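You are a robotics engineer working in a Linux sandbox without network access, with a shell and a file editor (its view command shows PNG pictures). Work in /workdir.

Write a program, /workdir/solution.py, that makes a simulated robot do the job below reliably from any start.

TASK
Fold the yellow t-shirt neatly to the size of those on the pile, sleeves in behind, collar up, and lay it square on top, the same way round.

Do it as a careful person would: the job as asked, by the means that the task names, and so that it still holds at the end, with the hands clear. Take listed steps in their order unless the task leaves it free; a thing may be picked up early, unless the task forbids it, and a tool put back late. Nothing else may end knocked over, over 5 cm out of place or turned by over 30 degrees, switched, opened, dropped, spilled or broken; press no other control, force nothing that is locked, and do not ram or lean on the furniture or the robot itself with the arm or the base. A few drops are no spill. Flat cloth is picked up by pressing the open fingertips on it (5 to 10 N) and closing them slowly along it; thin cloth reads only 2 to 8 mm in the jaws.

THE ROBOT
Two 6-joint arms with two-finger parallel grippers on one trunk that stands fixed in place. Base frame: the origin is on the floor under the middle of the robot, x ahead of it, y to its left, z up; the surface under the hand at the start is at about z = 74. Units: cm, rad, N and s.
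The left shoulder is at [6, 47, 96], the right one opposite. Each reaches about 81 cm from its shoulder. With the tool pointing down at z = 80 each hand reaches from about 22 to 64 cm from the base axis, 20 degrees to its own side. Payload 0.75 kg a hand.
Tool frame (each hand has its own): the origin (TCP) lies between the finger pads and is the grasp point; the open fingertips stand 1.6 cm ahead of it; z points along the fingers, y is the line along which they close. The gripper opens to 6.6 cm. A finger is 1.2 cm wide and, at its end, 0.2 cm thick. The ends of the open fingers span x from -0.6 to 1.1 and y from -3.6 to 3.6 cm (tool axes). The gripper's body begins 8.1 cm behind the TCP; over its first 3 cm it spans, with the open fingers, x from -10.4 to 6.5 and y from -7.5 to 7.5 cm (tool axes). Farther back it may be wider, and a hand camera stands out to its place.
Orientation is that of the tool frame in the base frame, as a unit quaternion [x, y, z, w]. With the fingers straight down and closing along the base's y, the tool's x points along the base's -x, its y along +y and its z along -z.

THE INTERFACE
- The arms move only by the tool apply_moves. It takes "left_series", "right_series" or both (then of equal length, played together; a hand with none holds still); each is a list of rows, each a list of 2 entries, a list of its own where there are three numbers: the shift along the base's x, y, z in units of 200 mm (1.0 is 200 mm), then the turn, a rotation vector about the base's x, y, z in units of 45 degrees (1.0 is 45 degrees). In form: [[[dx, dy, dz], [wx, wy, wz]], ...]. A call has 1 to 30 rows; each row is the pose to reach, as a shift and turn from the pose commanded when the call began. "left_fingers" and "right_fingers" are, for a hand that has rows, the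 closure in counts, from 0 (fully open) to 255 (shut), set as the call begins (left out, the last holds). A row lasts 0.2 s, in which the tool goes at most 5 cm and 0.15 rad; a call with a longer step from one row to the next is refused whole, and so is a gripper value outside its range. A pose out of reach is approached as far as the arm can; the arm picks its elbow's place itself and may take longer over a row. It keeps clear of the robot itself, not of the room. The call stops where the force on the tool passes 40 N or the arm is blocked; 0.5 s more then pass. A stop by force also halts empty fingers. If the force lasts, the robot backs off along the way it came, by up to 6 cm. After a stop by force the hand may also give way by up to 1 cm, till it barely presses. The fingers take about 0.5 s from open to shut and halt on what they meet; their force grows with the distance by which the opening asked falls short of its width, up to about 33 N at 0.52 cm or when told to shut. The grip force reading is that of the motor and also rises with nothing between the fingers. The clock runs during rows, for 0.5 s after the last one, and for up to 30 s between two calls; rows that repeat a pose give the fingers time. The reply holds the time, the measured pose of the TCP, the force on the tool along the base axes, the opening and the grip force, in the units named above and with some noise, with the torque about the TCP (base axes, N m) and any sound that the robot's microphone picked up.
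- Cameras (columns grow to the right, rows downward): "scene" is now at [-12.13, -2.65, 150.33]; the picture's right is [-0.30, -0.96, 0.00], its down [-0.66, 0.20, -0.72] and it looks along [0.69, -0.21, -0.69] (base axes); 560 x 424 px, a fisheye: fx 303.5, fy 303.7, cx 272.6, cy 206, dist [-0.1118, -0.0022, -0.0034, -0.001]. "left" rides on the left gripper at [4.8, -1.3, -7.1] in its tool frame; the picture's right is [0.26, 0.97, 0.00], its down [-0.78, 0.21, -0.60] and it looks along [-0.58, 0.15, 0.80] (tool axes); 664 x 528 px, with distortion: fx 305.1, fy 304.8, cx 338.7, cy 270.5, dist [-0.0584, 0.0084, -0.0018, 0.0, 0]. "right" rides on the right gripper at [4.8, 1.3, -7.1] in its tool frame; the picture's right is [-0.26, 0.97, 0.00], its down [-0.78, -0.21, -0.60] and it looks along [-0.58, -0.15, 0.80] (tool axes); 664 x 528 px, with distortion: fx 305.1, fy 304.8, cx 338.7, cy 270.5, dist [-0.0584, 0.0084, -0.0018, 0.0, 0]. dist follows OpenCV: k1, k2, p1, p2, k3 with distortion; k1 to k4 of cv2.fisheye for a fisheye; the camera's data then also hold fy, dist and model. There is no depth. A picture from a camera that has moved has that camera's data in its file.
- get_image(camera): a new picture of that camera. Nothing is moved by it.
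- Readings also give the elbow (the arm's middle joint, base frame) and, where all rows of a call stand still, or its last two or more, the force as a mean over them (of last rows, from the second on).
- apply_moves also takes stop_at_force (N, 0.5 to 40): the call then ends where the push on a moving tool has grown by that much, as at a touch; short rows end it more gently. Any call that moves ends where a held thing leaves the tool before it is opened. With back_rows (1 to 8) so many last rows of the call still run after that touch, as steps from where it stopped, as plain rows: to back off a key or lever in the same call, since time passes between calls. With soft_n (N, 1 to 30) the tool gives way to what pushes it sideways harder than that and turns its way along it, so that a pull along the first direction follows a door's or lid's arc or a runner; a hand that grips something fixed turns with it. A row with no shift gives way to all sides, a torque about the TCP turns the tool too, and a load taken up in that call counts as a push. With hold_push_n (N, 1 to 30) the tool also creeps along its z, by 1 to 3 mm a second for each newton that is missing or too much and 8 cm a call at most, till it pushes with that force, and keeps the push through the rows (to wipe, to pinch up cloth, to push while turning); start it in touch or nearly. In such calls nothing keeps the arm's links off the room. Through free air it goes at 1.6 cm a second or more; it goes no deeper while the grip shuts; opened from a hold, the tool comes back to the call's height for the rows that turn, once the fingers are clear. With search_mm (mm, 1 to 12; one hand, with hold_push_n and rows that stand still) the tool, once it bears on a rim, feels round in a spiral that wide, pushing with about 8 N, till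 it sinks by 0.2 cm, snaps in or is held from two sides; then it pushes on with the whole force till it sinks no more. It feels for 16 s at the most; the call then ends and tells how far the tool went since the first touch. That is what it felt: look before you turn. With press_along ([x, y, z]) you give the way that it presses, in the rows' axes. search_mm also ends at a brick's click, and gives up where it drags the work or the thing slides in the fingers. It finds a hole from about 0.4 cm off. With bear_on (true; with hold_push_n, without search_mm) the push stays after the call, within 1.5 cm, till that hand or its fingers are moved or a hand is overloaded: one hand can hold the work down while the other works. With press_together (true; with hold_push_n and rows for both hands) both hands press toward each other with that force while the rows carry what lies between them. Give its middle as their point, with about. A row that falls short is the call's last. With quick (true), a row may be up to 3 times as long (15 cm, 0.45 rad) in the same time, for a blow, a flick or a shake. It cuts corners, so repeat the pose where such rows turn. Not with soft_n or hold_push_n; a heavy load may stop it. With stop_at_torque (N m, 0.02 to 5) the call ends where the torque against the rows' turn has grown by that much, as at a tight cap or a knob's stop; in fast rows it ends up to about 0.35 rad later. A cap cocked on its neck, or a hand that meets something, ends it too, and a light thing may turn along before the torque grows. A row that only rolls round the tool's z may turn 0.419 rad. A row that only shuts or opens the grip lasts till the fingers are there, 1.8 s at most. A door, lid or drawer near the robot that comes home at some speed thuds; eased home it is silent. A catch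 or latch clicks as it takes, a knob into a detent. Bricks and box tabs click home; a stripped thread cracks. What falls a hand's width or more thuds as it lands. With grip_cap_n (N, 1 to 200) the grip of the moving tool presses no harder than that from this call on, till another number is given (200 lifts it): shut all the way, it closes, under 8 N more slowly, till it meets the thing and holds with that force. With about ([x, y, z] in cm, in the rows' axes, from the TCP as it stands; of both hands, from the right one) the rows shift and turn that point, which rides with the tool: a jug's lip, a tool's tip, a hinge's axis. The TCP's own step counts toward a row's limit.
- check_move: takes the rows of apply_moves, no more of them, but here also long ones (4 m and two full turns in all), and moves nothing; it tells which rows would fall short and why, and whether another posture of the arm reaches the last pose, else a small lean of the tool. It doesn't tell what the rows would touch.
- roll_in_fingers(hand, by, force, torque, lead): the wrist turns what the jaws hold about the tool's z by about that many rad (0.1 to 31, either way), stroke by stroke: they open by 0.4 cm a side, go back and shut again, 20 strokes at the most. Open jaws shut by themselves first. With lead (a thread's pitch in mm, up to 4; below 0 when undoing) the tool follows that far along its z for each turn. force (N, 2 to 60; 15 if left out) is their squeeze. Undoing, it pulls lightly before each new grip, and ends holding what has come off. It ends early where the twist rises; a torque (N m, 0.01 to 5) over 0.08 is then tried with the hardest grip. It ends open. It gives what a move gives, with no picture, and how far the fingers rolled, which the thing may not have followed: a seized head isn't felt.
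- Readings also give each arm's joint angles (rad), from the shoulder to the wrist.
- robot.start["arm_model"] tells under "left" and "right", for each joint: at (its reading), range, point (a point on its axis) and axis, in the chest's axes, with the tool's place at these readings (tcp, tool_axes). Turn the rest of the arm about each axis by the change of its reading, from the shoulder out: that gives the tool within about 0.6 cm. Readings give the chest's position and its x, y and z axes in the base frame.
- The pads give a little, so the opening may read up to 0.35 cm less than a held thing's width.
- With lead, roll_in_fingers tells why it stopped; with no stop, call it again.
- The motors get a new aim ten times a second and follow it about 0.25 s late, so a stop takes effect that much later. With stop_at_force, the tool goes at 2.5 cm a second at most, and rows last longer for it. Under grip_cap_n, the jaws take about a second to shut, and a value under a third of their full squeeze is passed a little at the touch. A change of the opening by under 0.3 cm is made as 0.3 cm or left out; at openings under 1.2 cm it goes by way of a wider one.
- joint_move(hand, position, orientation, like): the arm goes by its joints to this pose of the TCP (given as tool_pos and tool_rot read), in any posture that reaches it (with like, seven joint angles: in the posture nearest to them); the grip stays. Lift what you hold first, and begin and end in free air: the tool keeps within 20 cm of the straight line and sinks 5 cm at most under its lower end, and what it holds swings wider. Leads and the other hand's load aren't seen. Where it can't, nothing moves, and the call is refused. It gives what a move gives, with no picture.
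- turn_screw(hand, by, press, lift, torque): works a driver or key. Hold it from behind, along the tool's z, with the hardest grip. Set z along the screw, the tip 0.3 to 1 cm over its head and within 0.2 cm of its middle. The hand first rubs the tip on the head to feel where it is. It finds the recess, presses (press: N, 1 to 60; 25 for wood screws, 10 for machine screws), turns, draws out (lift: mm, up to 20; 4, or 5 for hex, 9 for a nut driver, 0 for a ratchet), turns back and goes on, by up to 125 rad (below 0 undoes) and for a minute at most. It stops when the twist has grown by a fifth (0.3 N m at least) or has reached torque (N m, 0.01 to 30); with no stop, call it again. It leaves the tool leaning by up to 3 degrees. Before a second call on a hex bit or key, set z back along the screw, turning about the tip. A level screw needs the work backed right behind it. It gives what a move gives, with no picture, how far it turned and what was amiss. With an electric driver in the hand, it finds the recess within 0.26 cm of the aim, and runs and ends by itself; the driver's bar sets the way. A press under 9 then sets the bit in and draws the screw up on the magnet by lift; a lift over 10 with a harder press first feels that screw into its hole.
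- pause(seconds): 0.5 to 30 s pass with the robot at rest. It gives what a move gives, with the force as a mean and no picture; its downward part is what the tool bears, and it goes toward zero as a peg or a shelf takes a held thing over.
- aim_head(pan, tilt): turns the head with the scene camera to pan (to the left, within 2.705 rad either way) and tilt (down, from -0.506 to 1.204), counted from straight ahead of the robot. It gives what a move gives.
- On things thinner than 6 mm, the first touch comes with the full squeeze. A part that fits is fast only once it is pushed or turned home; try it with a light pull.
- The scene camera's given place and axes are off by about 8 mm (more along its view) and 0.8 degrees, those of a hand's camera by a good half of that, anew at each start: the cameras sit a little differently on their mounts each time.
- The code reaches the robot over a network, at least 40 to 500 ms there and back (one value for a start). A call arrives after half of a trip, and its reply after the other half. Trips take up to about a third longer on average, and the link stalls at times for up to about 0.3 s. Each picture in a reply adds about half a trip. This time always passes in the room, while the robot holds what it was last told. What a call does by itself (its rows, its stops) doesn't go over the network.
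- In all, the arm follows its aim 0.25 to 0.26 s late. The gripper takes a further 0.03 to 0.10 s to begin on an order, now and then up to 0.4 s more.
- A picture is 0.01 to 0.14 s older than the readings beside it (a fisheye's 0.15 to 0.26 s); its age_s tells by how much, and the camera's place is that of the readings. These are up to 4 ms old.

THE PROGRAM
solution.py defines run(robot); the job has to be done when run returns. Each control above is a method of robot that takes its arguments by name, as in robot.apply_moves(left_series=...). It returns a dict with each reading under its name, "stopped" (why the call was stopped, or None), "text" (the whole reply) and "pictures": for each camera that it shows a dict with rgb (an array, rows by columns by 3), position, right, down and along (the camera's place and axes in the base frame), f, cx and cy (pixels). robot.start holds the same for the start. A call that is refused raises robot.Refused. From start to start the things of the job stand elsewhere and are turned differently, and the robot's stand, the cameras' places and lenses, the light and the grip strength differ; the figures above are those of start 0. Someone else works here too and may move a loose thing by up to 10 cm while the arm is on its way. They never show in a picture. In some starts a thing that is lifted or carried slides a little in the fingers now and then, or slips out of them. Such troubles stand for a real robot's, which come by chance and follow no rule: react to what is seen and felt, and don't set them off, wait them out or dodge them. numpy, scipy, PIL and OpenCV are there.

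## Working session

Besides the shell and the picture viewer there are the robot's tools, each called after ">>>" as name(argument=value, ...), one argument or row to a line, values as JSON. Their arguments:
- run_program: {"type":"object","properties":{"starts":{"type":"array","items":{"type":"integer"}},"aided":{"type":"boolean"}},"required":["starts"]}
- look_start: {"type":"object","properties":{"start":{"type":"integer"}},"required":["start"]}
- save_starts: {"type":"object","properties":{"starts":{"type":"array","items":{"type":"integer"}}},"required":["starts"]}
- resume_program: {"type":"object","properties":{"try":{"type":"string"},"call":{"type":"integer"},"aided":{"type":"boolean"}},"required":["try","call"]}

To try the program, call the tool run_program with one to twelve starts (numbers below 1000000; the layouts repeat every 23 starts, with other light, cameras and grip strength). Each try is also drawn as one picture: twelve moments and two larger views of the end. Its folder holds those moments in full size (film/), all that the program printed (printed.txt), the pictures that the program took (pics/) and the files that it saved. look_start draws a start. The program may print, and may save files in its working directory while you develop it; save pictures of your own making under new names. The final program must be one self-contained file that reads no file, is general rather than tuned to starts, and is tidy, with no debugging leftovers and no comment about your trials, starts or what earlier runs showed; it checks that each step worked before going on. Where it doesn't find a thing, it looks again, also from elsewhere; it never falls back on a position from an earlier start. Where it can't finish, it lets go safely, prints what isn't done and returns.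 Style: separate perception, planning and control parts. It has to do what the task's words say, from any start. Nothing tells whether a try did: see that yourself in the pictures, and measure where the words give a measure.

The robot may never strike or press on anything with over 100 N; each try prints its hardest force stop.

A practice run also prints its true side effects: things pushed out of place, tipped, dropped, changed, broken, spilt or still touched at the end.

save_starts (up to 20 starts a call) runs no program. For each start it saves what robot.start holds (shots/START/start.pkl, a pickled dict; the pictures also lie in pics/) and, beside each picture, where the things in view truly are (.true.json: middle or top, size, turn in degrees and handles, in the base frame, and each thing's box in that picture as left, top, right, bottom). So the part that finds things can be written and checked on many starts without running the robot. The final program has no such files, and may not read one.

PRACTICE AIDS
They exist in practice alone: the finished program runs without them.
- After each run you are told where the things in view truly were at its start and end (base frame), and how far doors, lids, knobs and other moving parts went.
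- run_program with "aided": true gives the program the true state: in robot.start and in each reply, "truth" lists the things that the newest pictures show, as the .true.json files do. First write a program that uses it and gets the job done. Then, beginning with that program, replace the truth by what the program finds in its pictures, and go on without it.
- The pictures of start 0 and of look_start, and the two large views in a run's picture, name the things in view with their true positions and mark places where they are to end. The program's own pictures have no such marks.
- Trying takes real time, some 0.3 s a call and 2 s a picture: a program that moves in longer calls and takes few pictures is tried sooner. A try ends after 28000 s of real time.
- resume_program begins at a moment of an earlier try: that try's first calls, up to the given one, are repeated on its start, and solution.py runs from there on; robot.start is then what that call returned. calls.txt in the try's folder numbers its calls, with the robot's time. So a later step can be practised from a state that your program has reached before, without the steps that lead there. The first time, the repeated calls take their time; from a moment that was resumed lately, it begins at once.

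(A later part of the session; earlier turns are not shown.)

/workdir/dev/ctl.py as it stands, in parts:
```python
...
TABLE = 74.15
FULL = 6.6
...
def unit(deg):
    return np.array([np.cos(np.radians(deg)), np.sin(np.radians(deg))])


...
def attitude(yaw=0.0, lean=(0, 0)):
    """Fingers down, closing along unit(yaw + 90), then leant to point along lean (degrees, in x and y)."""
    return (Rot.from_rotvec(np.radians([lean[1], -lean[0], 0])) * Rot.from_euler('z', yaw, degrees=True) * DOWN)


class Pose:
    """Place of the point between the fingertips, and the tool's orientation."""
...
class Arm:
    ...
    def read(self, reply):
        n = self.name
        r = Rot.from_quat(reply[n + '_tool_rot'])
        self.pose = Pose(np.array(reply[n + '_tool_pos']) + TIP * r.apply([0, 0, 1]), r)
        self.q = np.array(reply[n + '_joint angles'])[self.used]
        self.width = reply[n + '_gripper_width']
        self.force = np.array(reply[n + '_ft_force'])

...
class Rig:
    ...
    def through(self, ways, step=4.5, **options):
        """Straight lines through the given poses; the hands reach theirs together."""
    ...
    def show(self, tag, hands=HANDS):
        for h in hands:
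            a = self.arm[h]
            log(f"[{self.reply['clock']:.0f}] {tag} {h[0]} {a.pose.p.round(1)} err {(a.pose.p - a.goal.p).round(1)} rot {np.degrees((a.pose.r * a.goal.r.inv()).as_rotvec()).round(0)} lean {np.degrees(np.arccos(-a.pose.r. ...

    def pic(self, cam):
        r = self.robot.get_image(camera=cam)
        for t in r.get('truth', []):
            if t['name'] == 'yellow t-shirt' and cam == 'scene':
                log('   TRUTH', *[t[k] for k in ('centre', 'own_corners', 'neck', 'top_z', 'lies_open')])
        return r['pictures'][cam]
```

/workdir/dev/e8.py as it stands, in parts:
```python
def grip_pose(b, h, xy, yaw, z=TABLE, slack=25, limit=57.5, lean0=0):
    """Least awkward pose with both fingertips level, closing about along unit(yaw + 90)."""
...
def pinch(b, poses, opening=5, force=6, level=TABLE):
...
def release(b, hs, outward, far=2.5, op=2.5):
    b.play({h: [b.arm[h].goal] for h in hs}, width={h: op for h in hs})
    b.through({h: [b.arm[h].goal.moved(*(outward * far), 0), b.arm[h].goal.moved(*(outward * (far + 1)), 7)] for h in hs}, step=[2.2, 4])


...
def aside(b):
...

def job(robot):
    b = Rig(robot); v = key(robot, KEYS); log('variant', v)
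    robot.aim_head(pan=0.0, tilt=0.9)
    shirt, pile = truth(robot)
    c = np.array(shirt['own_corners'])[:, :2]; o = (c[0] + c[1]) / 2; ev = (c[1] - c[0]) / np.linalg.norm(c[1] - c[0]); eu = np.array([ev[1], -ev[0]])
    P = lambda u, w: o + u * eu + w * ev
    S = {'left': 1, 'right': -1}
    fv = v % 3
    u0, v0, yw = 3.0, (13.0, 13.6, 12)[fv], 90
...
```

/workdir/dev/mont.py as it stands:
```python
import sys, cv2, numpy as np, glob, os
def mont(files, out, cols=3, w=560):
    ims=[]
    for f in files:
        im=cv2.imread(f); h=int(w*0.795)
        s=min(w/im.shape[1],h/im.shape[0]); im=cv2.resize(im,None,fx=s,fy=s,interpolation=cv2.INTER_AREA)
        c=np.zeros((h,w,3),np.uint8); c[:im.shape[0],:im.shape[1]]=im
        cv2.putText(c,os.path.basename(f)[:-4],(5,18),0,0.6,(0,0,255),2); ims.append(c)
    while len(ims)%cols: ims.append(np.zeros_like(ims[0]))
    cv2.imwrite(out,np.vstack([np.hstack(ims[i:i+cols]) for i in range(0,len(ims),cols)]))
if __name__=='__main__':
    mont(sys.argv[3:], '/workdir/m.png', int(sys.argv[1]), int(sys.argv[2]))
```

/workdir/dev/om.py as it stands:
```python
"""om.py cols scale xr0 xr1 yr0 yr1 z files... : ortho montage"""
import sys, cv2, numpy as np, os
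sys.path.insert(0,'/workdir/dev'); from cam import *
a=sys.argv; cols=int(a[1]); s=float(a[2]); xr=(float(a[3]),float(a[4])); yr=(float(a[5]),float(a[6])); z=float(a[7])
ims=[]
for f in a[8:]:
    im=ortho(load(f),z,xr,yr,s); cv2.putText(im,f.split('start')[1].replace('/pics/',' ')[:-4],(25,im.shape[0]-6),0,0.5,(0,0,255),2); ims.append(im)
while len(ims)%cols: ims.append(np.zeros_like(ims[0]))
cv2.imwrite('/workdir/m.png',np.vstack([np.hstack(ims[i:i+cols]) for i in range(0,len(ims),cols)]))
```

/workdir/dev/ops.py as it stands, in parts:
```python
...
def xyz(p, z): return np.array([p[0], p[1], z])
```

>>> run_program(
  starts=[29,52,75,98,121,144,167,190,213,236,259,6],
  aided=true,
)

```text
start 29: the program ran to its end; ended at 124 s after 61 calls; force stops 0; side effects: none; picture: runs/013_start29/film.png
truly, at the start (base frame, cm): yellow t-shirt middle [45.6, 4.0, 74.2], its own corners (two of the hem, then the upper outer ends) [[25.1, -11.1, 74.2], [25.1, 19.1, 74.3], [55.7, 27.0, 74.3], [55.7, -19.0, 74.3]], the middle of its top edge [63.6, 4.0, 74.2], 100% lying open; folded yellow t-shirt middle [36.8, -29.3, 77.0], turned -95.0 degrees; folded yellow t-shirt middle [37.2, -30.0, 75.0], turned -98.0 degrees
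truly, at the end (base frame, cm): yellow t-shirt middle [34.9, -27.5, 79.7], its own corners (two of the hem, then the upper outer ends) [[40.5, -24.7, 79.5], [38.7, -31.0, 78.2], [39.2, -28.5, 81.5], [44.0, -22.8, 78.2]], the middle of its top edge [42.2, -31.9, 78.9], 28% lying open; folded yellow t-shirt middle [36.8, -29.3, 77.0], turned -95.0 degrees; folded yellow t-shirt middle [37.2, -30.0, 75.0], turned -98.0 degrees

start 52: the program ran to its end; ended at 117 s after 61 calls; force stops 0; side effects: none; picture: runs/013_start52/film.png
truly, at the start (base frame, cm): yellow t-shirt middle [45.6, 4.0, 74.2], its own corners (two of the hem, then the upper outer ends) [[25.1, -11.1, 74.2], [25.1, 19.1, 74.3], [55.7, 27.0, 74.3], [55.7, -19.0, 74.3]], the middle of its top edge [63.6, 4.0, 74.2], 100% lying open; folded yellow t-shirt middle [36.8, -29.3, 77.0], turned -95.0 degrees; folded yellow t-shirt middle [37.2, -30.0, 75.0], turned -98.0 degrees
truly, at the end (base frame, cm): yellow t-shirt middle [34.2, -28.9, 79.9], its own corners (two of the hem, then the upper outer ends) [[43.4, -24.1, 78.2], [39.9, -37.8, 79.0], [39.9, -27.8, 79.3], [36.7, -27.9, 81.4]], the middle of its top edge [42.1, -29.2, 78.6], 26% lying open; folded yellow t-shirt middle [36.8, -29.3, 77.0], turned -95.0 degrees; folded yellow t-shirt middle [37.2, -30.0, 75.0], turned -98.0 degrees

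start 75: the program ran to its end; ended at 126 s after 61 calls; force stops 0; side effects: none; picture: runs/013_start75/film.png
truly, at the start (base frame, cm): yellow t-shirt middle [45.6, 4.0, 74.2], its own corners (two of the hem, then the upper outer ends) [[25.1, -11.1, 74.2], [25.1, 19.1, 74.3], [55.7, 27.0, 74.3], [55.7, -19.0, 74.3]], the middle of its top edge [63.6, 4.0, 74.2], 100% lying open; folded yellow t-shirt middle [36.8, -29.3, 77.0], turned -95.0 degrees; folded yellow t-shirt middle [37.2, -30.0, 75.0], turned -98.0 degrees
truly, at the end (base frame, cm): yellow t-shirt middle [36.7, -28.3, 79.9], its own corners (two of the hem, then the upper outer ends) [[47.0, -24.1, 77.7], [42.2, -34.5, 79.3], [42.1, -27.3, 81.6], [45.2, -22.8, 78.2]], the middle of its top edge [43.9, -30.6, 79.8], 27% lying open; folded yellow t-shirt middle [36.8, -29.3, 77.0], turned -95.0 degrees; folded yellow t-shirt middle [37.2, -30.0, 75.0], turned -98.0 degrees

start 98: the program ran to its end; ended at 139 s after 61 calls; force stops 0; side effects: none; picture: runs/013_start98/film.png
truly, at the start (base frame, cm): yellow t-shirt middle [45.6, 4.0, 74.2], its own corners (two of the hem, then the upper outer ends) [[25.1, -11.1, 74.2], [25.1, 19.1, 74.3], [55.7, 27.0, 74.3], [55.7, -19.0, 74.3]], the middle of its top edge [63.6, 4.0, 74.2], 100% lying open; folded yellow t-shirt middle [36.8, -29.3, 77.0], turned -95.0 degrees; folded yellow t-shirt middle [37.2, -30.0, 75.0], turned -98.0 degrees
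truly, at the end (base frame, cm): yellow t-shirt middle [36.9, -28.2, 80.0], its own corners (two of the hem, then the upper outer ends) [[46.7, -24.2, 77.8], [38.3, -34.0, 78.2], [44.4, -29.3, 78.2], [43.3, -25.0, 78.3]], the middle of its top edge [44.8, -31.7, 80.9], 25% lying open; folded yellow t-shirt middle [36.8, -29.3, 77.0], turned -95.0 degrees; folded yellow t-shirt middle [37.2, -30.0, 75.0], turned -98.0 degrees

start 121: the program ran to its end; ended at 119 s after 61 calls; force stops 0; side effects: none; picture: runs/013_start121/film.png
truly, at the start (base frame, cm): yellow t-shirt middle [45.6, 4.0, 74.2], its own corners (two of the hem, then the upper outer ends) [[25.1, -11.1, 74.2], [25.1, 19.1, 74.3], [55.7, 27.0, 74.3], [55.7, -19.0, 74.3]], the middle of its top edge [63.6, 4.0, 74.2], 100% lying open; folded yellow t-shirt middle [36.8, -29.3, 77.0], turned -95.0 degrees; folded yellow t-shirt middle [37.2, -30.0, 75.0], turned -98.0 degrees
truly, at the end (base frame, cm): yellow t-shirt middle [37.2, -27.6, 79.7], its own corners (two of the hem, then the upper outer ends) [[43.7, -27.1, 78.2], [42.9, -31.6, 78.3], [46.8, -37.4, 77.7], [44.1, -21.3, 77.9]], the middle of its top edge [44.4, -30.3, 78.9], 28% lying open; folded yellow t-shirt middle [36.8, -29.3, 77.0], turned -95.0 degrees; folded yellow t-shirt middle [37.2, -30.0, 75.0], turned -98.0 degrees

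start 144: the program ran to its end; ended at 135 s after 61 calls; force stops 0; side effects: none; picture: runs/013_start144/film.png
truly, at the start (base frame, cm): yellow t-shirt middle [45.6, 4.0, 74.2], its own corners (two of the hem, then the upper outer ends) [[25.1, -11.1, 74.2], [25.1, 19.1, 74.3], [55.7, 27.0, 74.3], [55.7, -19.0, 74.3]], the middle of its top edge [63.6, 4.0, 74.2], 100% lying open; folded yellow t-shirt middle [36.8, -29.3, 77.0], turned -95.0 degrees; folded yellow t-shirt middle [37.2, -30.0, 75.0], turned -98.0 degrees
truly, at the end (base frame, cm): yellow t-shirt middle [37.4, -27.3, 79.7], its own corners (two of the hem, then the upper outer ends) [[46.6, -24.5, 78.5], [40.0, -30.0, 78.2], [46.6, -31.9, 78.1], [45.4, -21.3, 75.8]], the middle of its top edge [44.3, -31.2, 78.8], 26% lying open; folded yellow t-shirt middle [36.8, -29.3, 77.0], turned -95.0 degrees; folded yellow t-shirt middle [37.2, -30.0, 75.0], turned -98.0 degrees

start 167: the program ran to its end; ended at 114 s after 61 calls; force stops 0; side effects: none; picture: runs/013_start167/film.png
truly, at the start (base frame, cm): yellow t-shirt middle [45.6, 4.0, 74.2], its own corners (two of the hem, then the upper outer ends) [[25.1, -11.1, 74.2], [25.1, 19.1, 74.3], [55.7, 27.0, 74.3], [55.7, -19.0, 74.3]], the middle of its top edge [63.6, 4.0, 74.2], 100% lying open; folded yellow t-shirt middle [36.8, -29.3, 77.0], turned -95.0 degrees; folded yellow t-shirt middle [37.2, -30.0, 75.0], turned -98.0 degrees
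truly, at the end (base frame, cm): yellow t-shirt middle [41.3, -29.2, 79.5], its own corners (two of the hem, then the upper outer ends) [[47.6, -28.6, 77.2], [39.2, -32.5, 78.2], [46.7, -35.8, 75.6], [47.4, -21.6, 74.1]], the middle of its top edge [50.7, -33.5, 76.2], 30% lying open; folded yellow t-shirt middle [36.8, -29.3, 77.0], turned -95.0 degrees; folded yellow t-shirt middle [37.2, -30.0, 75.0], turned -98.0 degrees

start 190: the program ran to its end; ended at 121 s after 61 calls; force stops 0; side effects: none; picture: runs/013_start190/film.png
truly, at the start (base frame, cm): yellow t-shirt middle [45.6, 4.0, 74.2], its own corners (two of the hem, then the upper outer ends) [[25.1, -11.1, 74.2], [25.1, 19.1, 74.3], [55.7, 27.0, 74.3], [55.7, -19.0, 74.3]], the middle of its top edge [63.6, 4.0, 74.2], 100% lying open; folded yellow t-shirt middle [36.8, -29.3, 77.0], turned -95.0 degrees; folded yellow t-shirt middle [37.2, -30.0, 75.0], turned -98.0 degrees
truly, at the end (base frame, cm): yellow t-shirt middle [37.4, -28.7, 79.7], its own corners (two of the hem, then the upper outer ends) [[40.0, -25.4, 78.2], [37.2, -30.2, 79.5], [45.1, -34.1, 78.2], [47.4, -21.4, 74.7]], the middle of its top edge [47.2, -29.8, 77.7], 29% lying open; folded yellow t-shirt middle [36.8, -29.3, 77.0], turned -95.0 degrees; folded yellow t-shirt middle [37.2, -30.0, 75.0], turned -98.0 degrees

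start 213: the program ran to its end; ended at 114 s after 61 calls; force stops 0; side effects: none; picture: runs/013_start213/film.png
truly, at the start (base frame, cm): yellow t-shirt middle [45.6, 4.0, 74.2], its own corners (two of the hem, then the upper outer ends) [[25.1, -11.1, 74.2], [25.1, 19.1, 74.3], [55.7, 27.0, 74.3], [55.7, -19.0, 74.3]], the middle of its top edge [63.6, 4.0, 74.2], 100% lying open; folded yellow t-shirt middle [36.8, -29.3, 77.0], turned -95.0 degrees; folded yellow t-shirt middle [37.2, -30.0, 75.0], turned -98.0 degrees
truly, at the end (base frame, cm): yellow t-shirt middle [38.1, -27.4, 79.7], its own corners (two of the hem, then the upper outer ends) [[47.0, -26.8, 78.2], [38.9, -32.0, 78.2], [45.6, -29.2, 78.7], [46.1, -23.4, 76.9]], the middle of its top edge [45.3, -32.3, 79.3], 27% lying open; folded yellow t-shirt middle [36.8, -29.3, 77.0], turned -95.0 degrees; folded yellow t-shirt middle [37.2, -30.0, 75.0], turned -98.0 degrees

start 236: the program ran to its end; ended at 99 s after 48 calls; force stops 0; side effects: none; picture: runs/013_start236/film.png
truly, at the start (base frame, cm): yellow t-shirt middle [45.6, 4.0, 74.2], its own corners (two of the hem, then the upper outer ends) [[25.1, -11.1, 74.2], [25.1, 19.1, 74.3], [55.7, 27.0, 74.3], [55.7, -19.0, 74.3]], the middle of its top edge [63.6, 4.0, 74.2], 100% lying open; folded yellow t-shirt middle [36.8, -29.3, 77.0], turned -95.0 degrees; folded yellow t-shirt middle [37.2, -30.0, 75.0], turned -98.0 degrees
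truly, at the end (base frame, cm): yellow t-shirt middle [37.8, -28.6, 79.7], its own corners (two of the hem, then the upper outer ends) [[40.6, -27.2, 78.2], [34.6, -32.8, 78.2], [46.6, -32.6, 78.4], [45.6, -20.5, 74.1]], the middle of its top edge [45.3, -31.7, 80.9], 29% lying open; folded yellow t-shirt middle [36.8, -29.3, 77.0], turned -95.0 degrees; folded yellow t-shirt middle [37.2, -30.0, 75.0], turned -98.0 degrees

start 259: the program ran to its end; ended at 108 s after 48 calls; force stops 0; side effects: none; picture: runs/013_start259/film.png
truly, at the start (base frame, cm): yellow t-shirt middle [45.6, 4.0, 74.2], its own corners (two of the hem, then the upper outer ends) [[25.1, -11.1, 74.2], [25.1, 19.1, 74.3], [55.7, 27.0, 74.3], [55.7, -19.0, 74.3]], the middle of its top edge [63.6, 4.0, 74.2], 100% lying open; folded yellow t-shirt middle [36.8, -29.3, 77.0], turned -95.0 degrees; folded yellow t-shirt middle [37.2, -30.0, 75.0], turned -98.0 degrees
truly, at the end (base frame, cm): yellow t-shirt middle [37.9, -28.9, 80.3], its own corners (two of the hem, then the upper outer ends) [[39.5, -20.9, 78.2], [40.9, -33.5, 79.2], [48.0, -31.5, 76.0], [47.5, -24.9, 78.6]], the middle of its top edge [45.0, -29.3, 78.8], 26% lying open; folded yellow t-shirt middle [36.8, -29.3, 77.0], turned -95.0 degrees; folded yellow t-shirt middle [37.2, -30.0, 75.0], turned -98.0 degrees

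start 6: the program ran to its end; ended at 109 s after 48 calls; force stops 0; side effects: none; picture: runs/013_start6/film.png
truly, at the start (base frame, cm): yellow t-shirt middle [45.6, 4.0, 74.2], its own corners (two of the hem, then the upper outer ends) [[25.1, -11.1, 74.2], [25.1, 19.1, 74.3], [55.7, 27.0, 74.3], [55.7, -19.0, 74.3]], the middle of its top edge [63.6, 4.0, 74.2], 100% lying open; folded yellow t-shirt middle [36.8, -29.3, 77.0], turned -95.0 degrees; folded yellow t-shirt middle [37.2, -30.0, 75.0], turned -98.0 degrees
truly, at the end (base frame, cm): yellow t-shirt middle [38.2, -29.3, 80.0], its own corners (two of the hem, then the upper outer ends) [[37.2, -22.8, 78.2], [38.1, -32.9, 78.2], [47.9, -34.1, 76.5], [48.0, -24.1, 75.7]], the middle of its top edge [43.9, -28.0, 78.2], 27% lying open; folded yellow t-shirt middle [36.8, -29.3, 77.0], turned -95.0 degrees; folded yellow t-shirt middle [37.2, -30.0, 75.0], turned -98.0 degrees
```

```bash
cd /workdir; grep -c -e STOP -e MISS runs/013_*/log.txt | tr '\n' ' '; python dev/mont.py 4 480 $(for s in 29 52 75 98 121 144 167 190 213 236 259 6; do ls runs/013_start$s/pics/*right.png | tail -1; done); cp m.png m1.png; python dev/om.py 9 5 18 64 -18 26 74.5 $(for k in 3 5 7 9; do for s in 29 52 75 98 121 144 167 190 213; do ls runs/013_start$s/pics/*scene.png | sed -n ${k}p; done; done)
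```

```text
runs/013_start121/log.txt:0 runs/013_start144/log.txt:0 runs/013_start167/log.txt:0 runs/013_start190/log.txt:1 runs/013_start213/log.txt:0 runs/013_start236/log.txt:0 runs/013_start259/log.txt:0 runs/013_start29/log.txt:0 runs/013_start52/log.txt:0 runs/013_start6/log.txt:0 runs/013_start75/log.txt:0 runs/013_start98/log.txt:0 
```

View /workdir/m1.png

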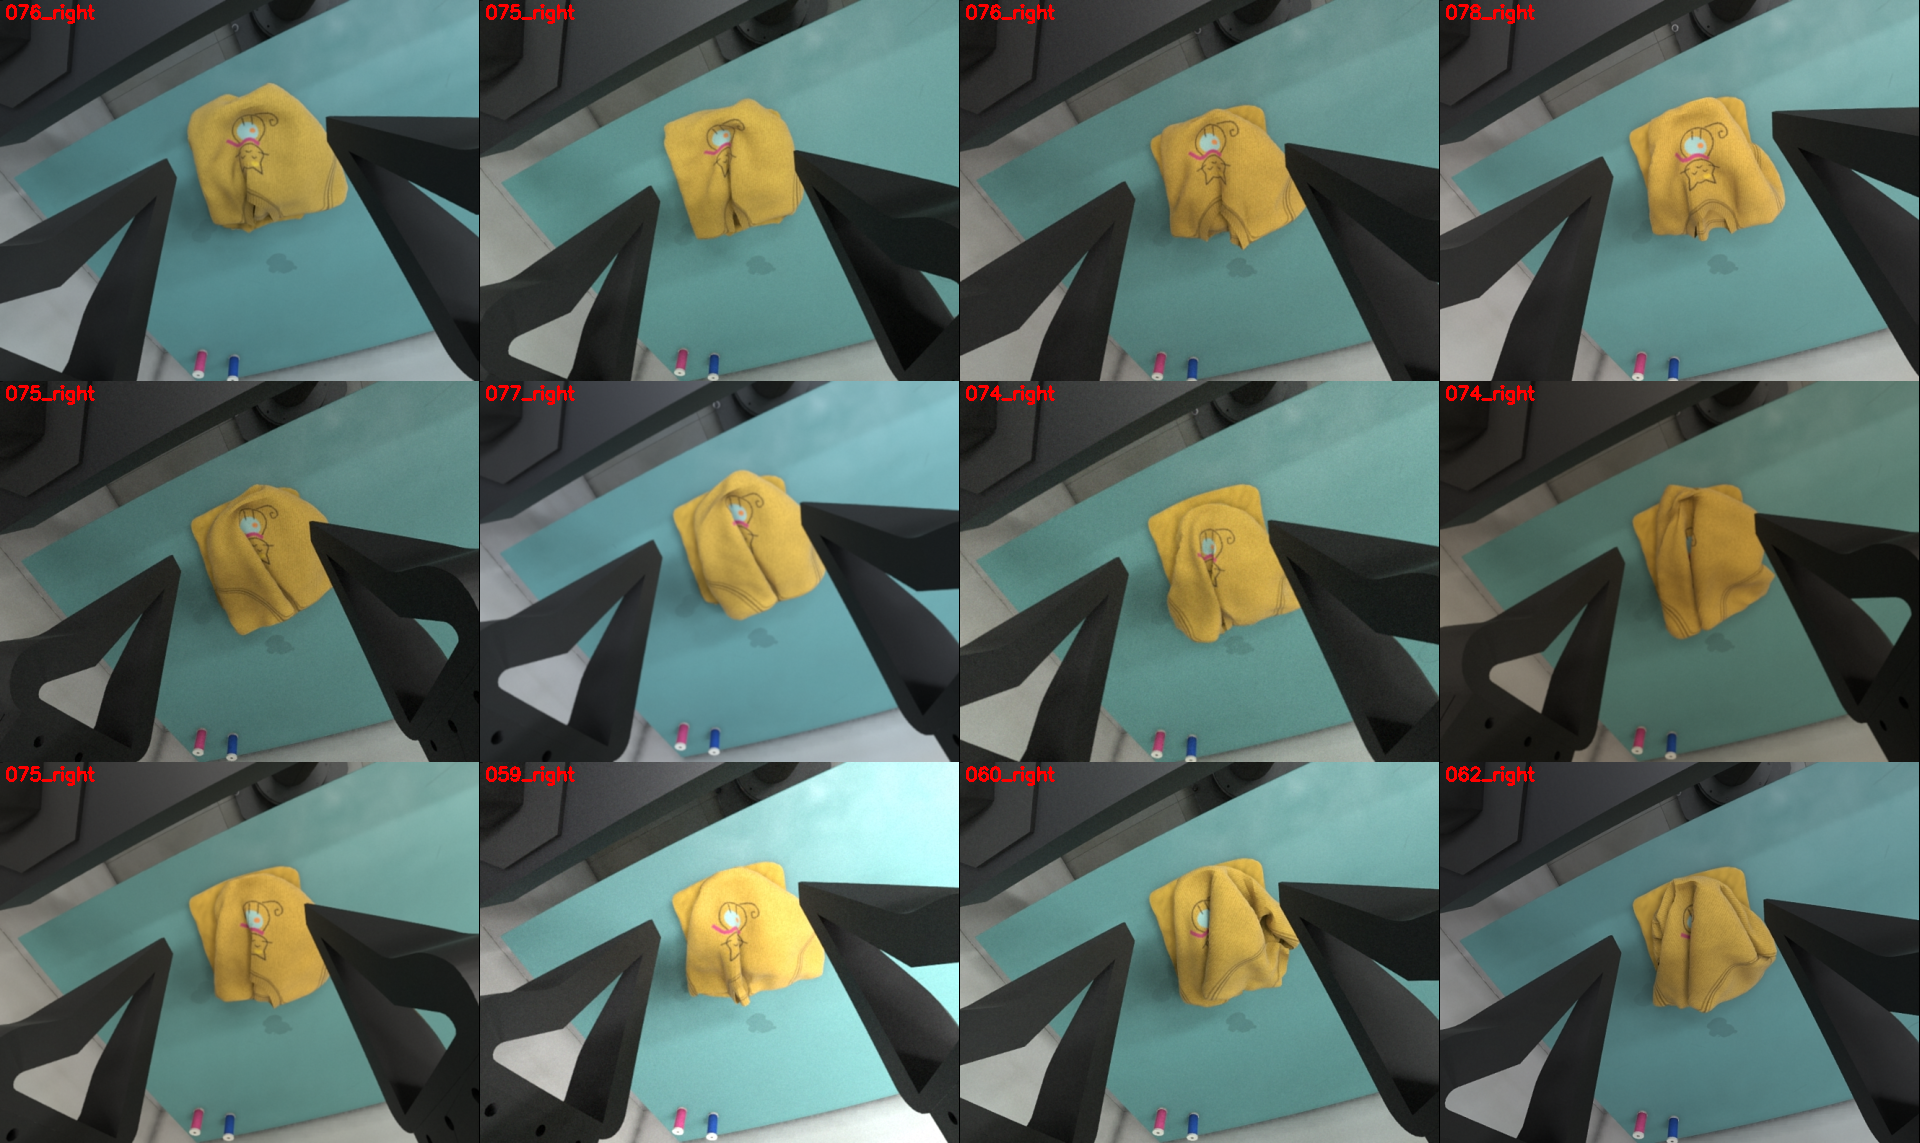

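View /workdir/m.png

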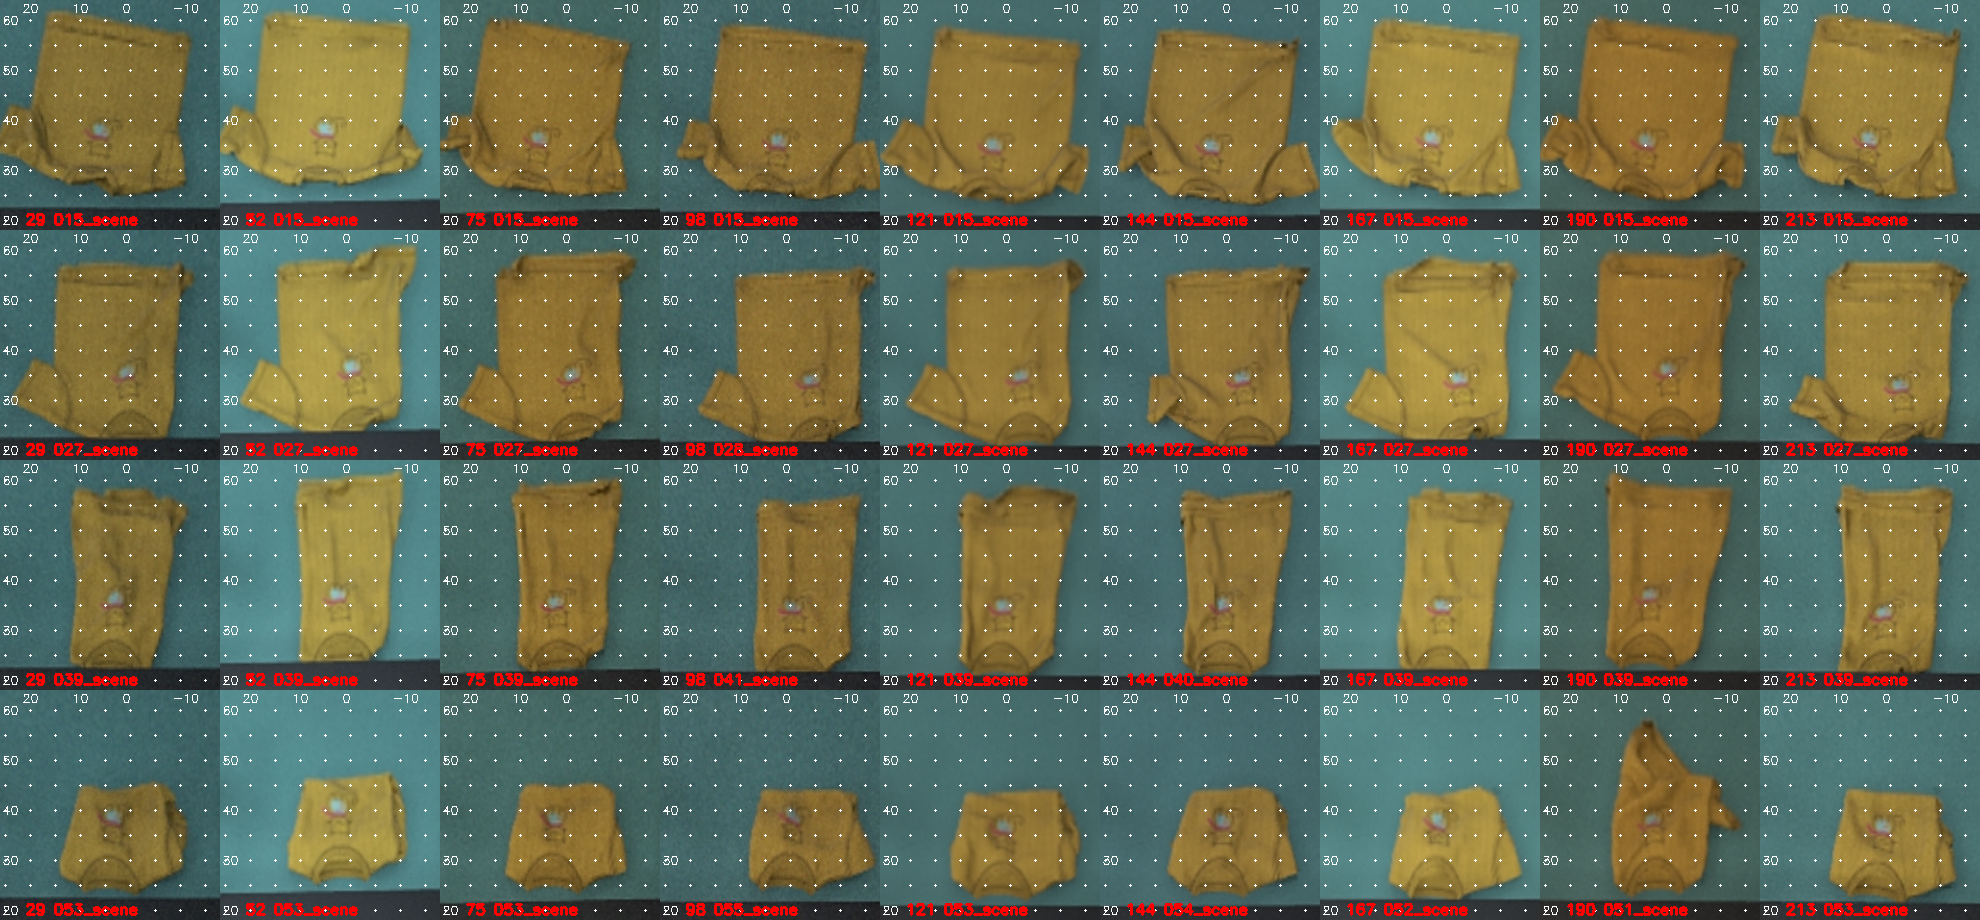

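```bash
cd /workdir; for s in 29 52 75 98 121 144 167 213; do echo $s $(grep -e 'closed' runs/013_start$s/log.txt | awk '{print $NF}'); done; tail -22 runs/013_start121/log.txt | cut -c1-150; sed -n 38,50p runs/013_start121/calls.txt; python - <<'E'
import cv2,numpy as np,glob
rows=[]
for s in (29,98,121,213):
    fs=sorted(glob.glob(f'runs/013_start{s}/pics/*.png'))
    sc=[f for f in fs if 'scene' in f]; l=[f for f in fs if 'left' in f][-1]; r=[f for f in fs if 'right' in f]
    def crop(f,x,y): return cv2.resize(cv2.imread(f)[y:y+130,x:x+130],(360,360),interpolation=cv2.INTER_CUBIC)
    rows.append(np.hstack([cv2.resize(cv2.imread(l)[0:400,100:500],(360,360)),cv2.resize(cv2.imread(r[-3]),(452,360)),crop(sc[9],210,140),crop(sc[10],310,110),cv2.resize(cv2.imread(r[-2]),(452,360))]))
cv2.imwrite('m.png',np.vstack(rows))
E
```

```text
29 0.45 0.42 0.35 0.66 0.38 0.21 0.38 0.35 0.7
52 0.36 0.34 0.29 0.36 0.4 0.34 0.34 0.44 0.68
75 0.44 0.31 0.41 0.37 0.44 0.34 0.41 0.37 0.48
98 0.42 0.46 0.34 0.4 0.44 0.51 0.56 0.39 0.82
121 0.42 0.39 0.42 0.36 0.39 0.31 0.2 0.39 0.42
144 0.5 0.4 0.42 0.42 0.46 0.4 0.4 0.4 0.36
167 0.37 0.4 0.35 0.33 0.33 0.29 0.4 0.4 0.2
213 0.44 0.33 0.42 0.51 0.42 0.33 0.46 0.4 0.33
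[67] above l [40.7  9.9 74.5] err [-0.8  0.5 -0.7] rot [ 2.  1. -0.] lean 18 Fz 5.0 w 5.01
[67] above r [41.  -6.5 74.5] err [-0.5 -0.9 -0.7] rot [-2.  1.  0.] lean 18 Fz 1.0 w 4.98
[68] press l [41.1  9.5 74.5] err [0. 0. 0.] rot [ 0.  1. -0.] lean 20 Fz 7.0 w 5.01
[68] press r [41.5 -5.6 74. ] err [0. 0. 0.] rot [ 0. -0.  0.] lean 20 Fz 6.6 w 4.96
[70] closed l [41.4  9.3 74.5] err [0. 0. 0.] rot [-0. -0.  0.] lean 20 Fz 5.8 w 0.2
[70] closed r [41.5 -5.5 74. ] err [0. 0. 0.] rot [ 0. -0.  0.] lean 20 Fz 7.6 w 0.39
[73] up l [23.8  9.5 94. ] err [0.3 0.1 0.4] rot [ 1. -0. -0.] lean 19 Fz 0.2 w 0.2
[73] up r [23.7 -5.7 93.6] err [ 0.2 -0.1 -0.1] rot [-1. -0.  0.] lean 19 Fz -1.2 w 0.36
   TRUTH [23.4, 0.0, 85.8] [[27.6, -12.6, 79.0], [28.3, 10.8, 82.1], [23.6, 2.9, 79.0], [22.8, -5.7, 79.9]] [21.4, 2.5, 75.8] 95.9 0.16
[77] down l [41.7  9.7 75.2] err [-0.8  0.3 -0.3] rot [-0.  1.  0.] lean 20 Fz 2.7 w 0.2
[77] down r [41.8 -5.8 75.4] err [-0.7 -0.2 -0.1] rot [ 0.  1. -0.] lean 20 Fz 1.4 w 0.36
   TRUTH [34.5, -0.5, 75.2] [[33.3, -12.4, 74.1], [33.7, 11.7, 74.2], [27.7, 2.4, 74.4], [29.1, -6.4, 74.9]] [24.1, 1.6, 74.2] 77.7 0.38
[93] above r [41.7  1.2 74.7] err [-0.7 -0.4 -1.2] rot [-0.  2.  1.] lean 12 Fz 1.2 w 4.98
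[94] press r [42.3  1.4 74.4] err [0. 0. 0.] rot [-0.  0. -0.] lean 12 Fz 2.8 w 4.98
[96] closed r [42.6  1.8 74.3] err [0. 0. 0.] rot [ 1. -1. -0.] lean 13 Fz 9.6 w 0.42
[100] up r [30.6 -1.1 97.7] err [ 0.2  0.3 -0.3] rot [-1.  0.  0.] lean 1 Fz -3.5 w 0.39
   TRUTH [30.1, -1.8, 87.7] [[32.5, -3.0, 78.3], [35.3, 1.2, 78.2], [30.1, 3.0, 78.1], [32.6, -7.8, 77.6]] [28.6, -1.2, 80.6] 99.4 0.16
[106] over r [ 48.7 -30.5 100.5] err [-0.1 -0.1  0.5] rot [-2.  3.  0.] lean 4 Fz -2.7 w 0.36
   TRUTH [48.5, -29.7, 90.1] [[46.9, -29.1, 81.1], [43.8, -31.9, 80.6], [48.1, -35.1, 80.2], [46.1, -24.2, 79.9]] [49.4, -29.7, 83.0] 102.2 0.15
[110] laid r [ 28.  -28.9  80.2] err [-0.3 -0.4  0.6] rot [-0. -1. -0.] lean 1 Fz 2.9 w 0.36
   TRUTH [37.0, -27.6, 79.8] [[43.7, -27.1, 78.2], [42.9, -31.6, 78.3], [46.5, -37.4, 78.4], [44.1, -21.4, 77.9]] [44.4, -30.1, 79.0] 83.3 0.27
   TRUTH [37.2, -27.6, 79.7] [[43.7, -27.1, 78.2], [42.9, -31.6, 78.3], [46.8, -37.4, 77.7], [44.1, -21.3, 77.9]] [44.4, -30.3, 78.9] 82.9 0.28
38 78.8 s apply_moves
39 80.4 s apply_moves
40 84.3 s apply_moves
41 84.4 s get_image
42 86.5 s apply_moves
43 86.7 s get_image
44 89.0 s apply_moves
45 92.7 s apply_moves
46 94.2 s apply_moves
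47 96.0 s apply_moves
48 96.1 s get_image
49 99.6 s apply_moves
50 99.8 s get_image
```

View /workdir/m.png

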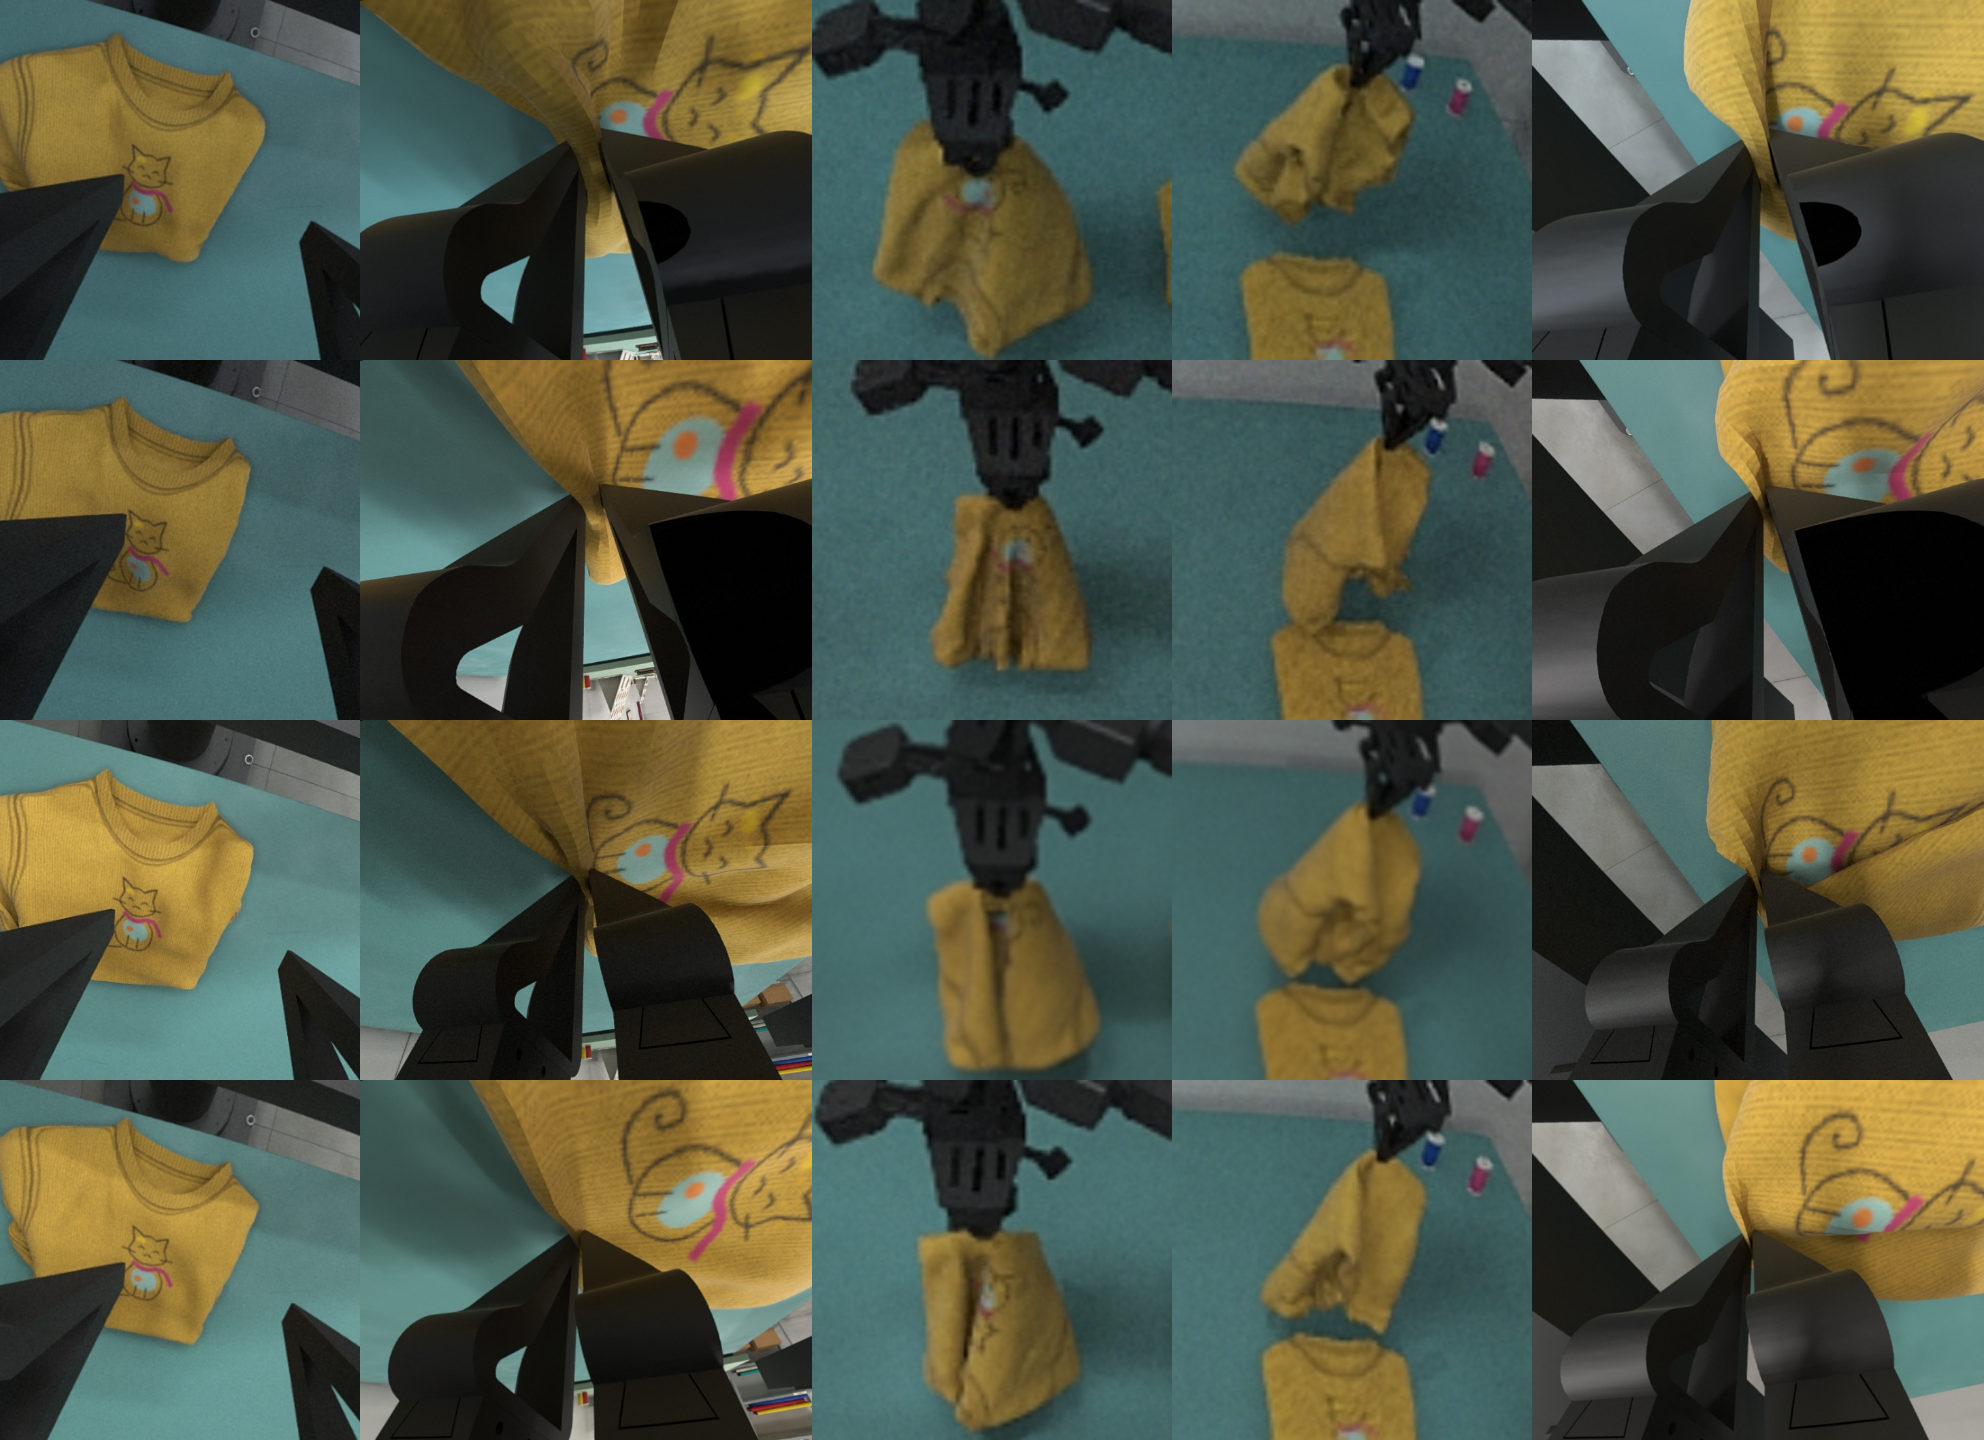

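```bash
cd /workdir/dev; python - <<'E'
s=open('e8.py').read()
open('head8.py','w').write(s[:s.index('def job(robot)')])
E
cat > t1.py <<'E'
def job(robot):
    b = Rig(robot); h = 'right'
    g = np.array([39.8, -5.3])
    pinch(b, {h: grip_pose(b, h, g, 45, slack=0)}, 5, level=TABLE + 0.8)
    b.through({h: [Pose(xyz(g + [1, -1], 76.5), attitude(45)), Pose(xyz([46, -14], 78), attitude(25))]}, step=1.5); b.show('a', [h]); b.pic('scene')
    b.through({h: [Pose(xyz([47, -22], 80), attitude(5))]}, step=1.5); b.show('b', [h]); b.pic('scene')
    b.through({h: [Pose(xyz([42, -31], 80), attitude(-25))]}, step=1.5); b.show('c', [h]); b.pic('scene')
    b.through({h: [Pose(xyz([31, -36], 79.6), attitude(-55))]}, step=1.5); b.show('d', [h]); b.pic('scene')
    release(b, [h], unit(-145), op=3)
    b.through({h: [Pose(xyz([30, -29], 100), attitude(0, (-10, 0)))]}, width={h: FULL}); b.pic(h)
    aside(b)
E
cat ctl.py ops.py head8.py t1.py > ../solution.py
```

```text
(no output)
```

>>> resume_program(
  try="013_start121",
  call=44,
  aided=true,
)

```text
start 121: the program ran to its end; ended at 112 s after 17 calls; force stops 0; side effects: hw pile was pushed out of place; picture: runs/014_start121/film.png
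truly, at the start (base frame, cm): yellow t-shirt middle [45.6, 4.0, 74.2], its own corners (two of the hem, then the upper outer ends) [[25.1, -11.1, 74.2], [25.1, 19.1, 74.3], [55.7, 27.0, 74.3], [55.7, -19.0, 74.3]], the middle of its top edge [63.6, 4.0, 74.2], 100% lying open; folded yellow t-shirt middle [36.8, -29.3, 77.0], turned -95.0 degrees; folded yellow t-shirt middle [37.2, -30.0, 75.0], turned -98.0 degrees
truly, at the end (base frame, cm): yellow t-shirt middle [39.0, -31.9, 78.5], its own corners (two of the hem, then the upper outer ends) [[38.3, -27.3, 77.5], [49.3, -30.4, 74.1], [40.7, -25.9, 78.8], [38.2, -26.8, 78.8]], the middle of its top edge [39.6, -22.9, 78.0], 26% lying open; folded yellow t-shirt middle [29.2, -34.3, 77.0], turned -122.0 degrees; folded yellow t-shirt middle [32.7, -33.9, 75.0], turned -116.0 degrees
```

```bash
cd /workdir; cat runs/014_start121/log.txt | cut -c1-150; python - <<'E'
import cv2,numpy as np,glob
fs=sorted(glob.glob(f'runs/014_start121/pics/*.png')); print(fs[-8:])
sc=[f for f in fs if 'scene' in f][-5:]; r=[f for f in fs if 'right' in f][-1]
ims=[cv2.resize(cv2.imread(f)[140:290,220:430],(630,450),interpolation=cv2.INTER_CUBIC) for f in sc]+[cv2.resize(cv2.imread(r),(630,450))]
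cv2.imwrite('m.png',np.vstack([np.hstack(ims[:3]),np.hstack(ims[3:])]))
E
```

```text
[92] above r [39.3 -5.9 75. ] err [-0.5 -0.6 -0.6] rot [-0.  0.  0.] lean 0 Fz 1.7 w 4.98
[94] press r [39.6 -5.5 74.5] err [0. 0. 0.] rot [-0. -0.  0.] lean 0 Fz 7.0 w 4.98
[95] closed r [39.8 -5.2 74.4] err [0. 0. 0.] rot [ 0. -0.  0.] lean 1 Fz 7.1 w 0.34
[98] a r [ 45.7 -14.1  77.6] err [-0.3 -0.1 -0.4] rot [-1.  1.  0.] lean 1 Fz -2.7 w 0.31
   TRUTH [41.7, -8.3, 75.6] [[38.7, -19.3, 74.1], [42.3, 4.1, 74.2], [35.3, -4.5, 74.6], [35.3, -13.0, 74.9]] [31.8, -4.9, 74.2] 79.1 0.35
[100] b r [ 46.9 -21.8  80.3] err [-0.1  0.2  0.3] rot [-0. -0. -0.] lean 1 Fz -2.6 w 0.31
   TRUTH [45.9, -14.6, 76.4] [[39.2, -20.0, 74.2], [51.3, -4.6, 74.2], [41.4, -9.4, 74.8], [39.4, -15.6, 74.8]] [38.3, -8.7, 74.2] 81.8 0.28
[102] c r [ 42.2 -30.8  80.5] err [0.2 0.2 0.5] rot [-0. -0.  0.] lean 0 Fz -2.5 w 0.28
   TRUTH [45.8, -23.8, 77.1] [[40.5, -22.6, 74.2], [54.9, -18.3, 74.2], [44.2, -17.5, 75.8], [41.4, -21.1, 75.2]] [41.9, -16.2, 74.2] 81.9 0.25
[105] d r [ 31.2 -36.3  80.3] err [ 0.2 -0.3  0.7] rot [-1. -1. -1.] lean 1 Fz -1.9 w 0.28
   TRUTH [38.7, -32.1, 78.7] [[38.3, -27.4, 77.6], [49.3, -30.4, 74.2], [40.2, -26.4, 79.4], [38.1, -27.1, 78.9]] [39.5, -23.1, 79.1] 82.6 0.24
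   TRUTH [39.0, -31.9, 78.5] [[38.3, -27.3, 77.5], [49.3, -30.4, 74.1], [40.7, -25.9, 78.8], [38.2, -26.8, 78.8]] [39.6, -22.9, 78.0] 82.7 0.26
['runs/014_start121/pics/066_scene.png', 'runs/014_start121/pics/068_scene.png', 'runs/014_start121/pics/070_scene.png', 'runs/014_start121/pics/072_scene.png', 'runs/014_start121/pics/076_right.png', 'runs/014_start121/pics/079_scene.png']
```

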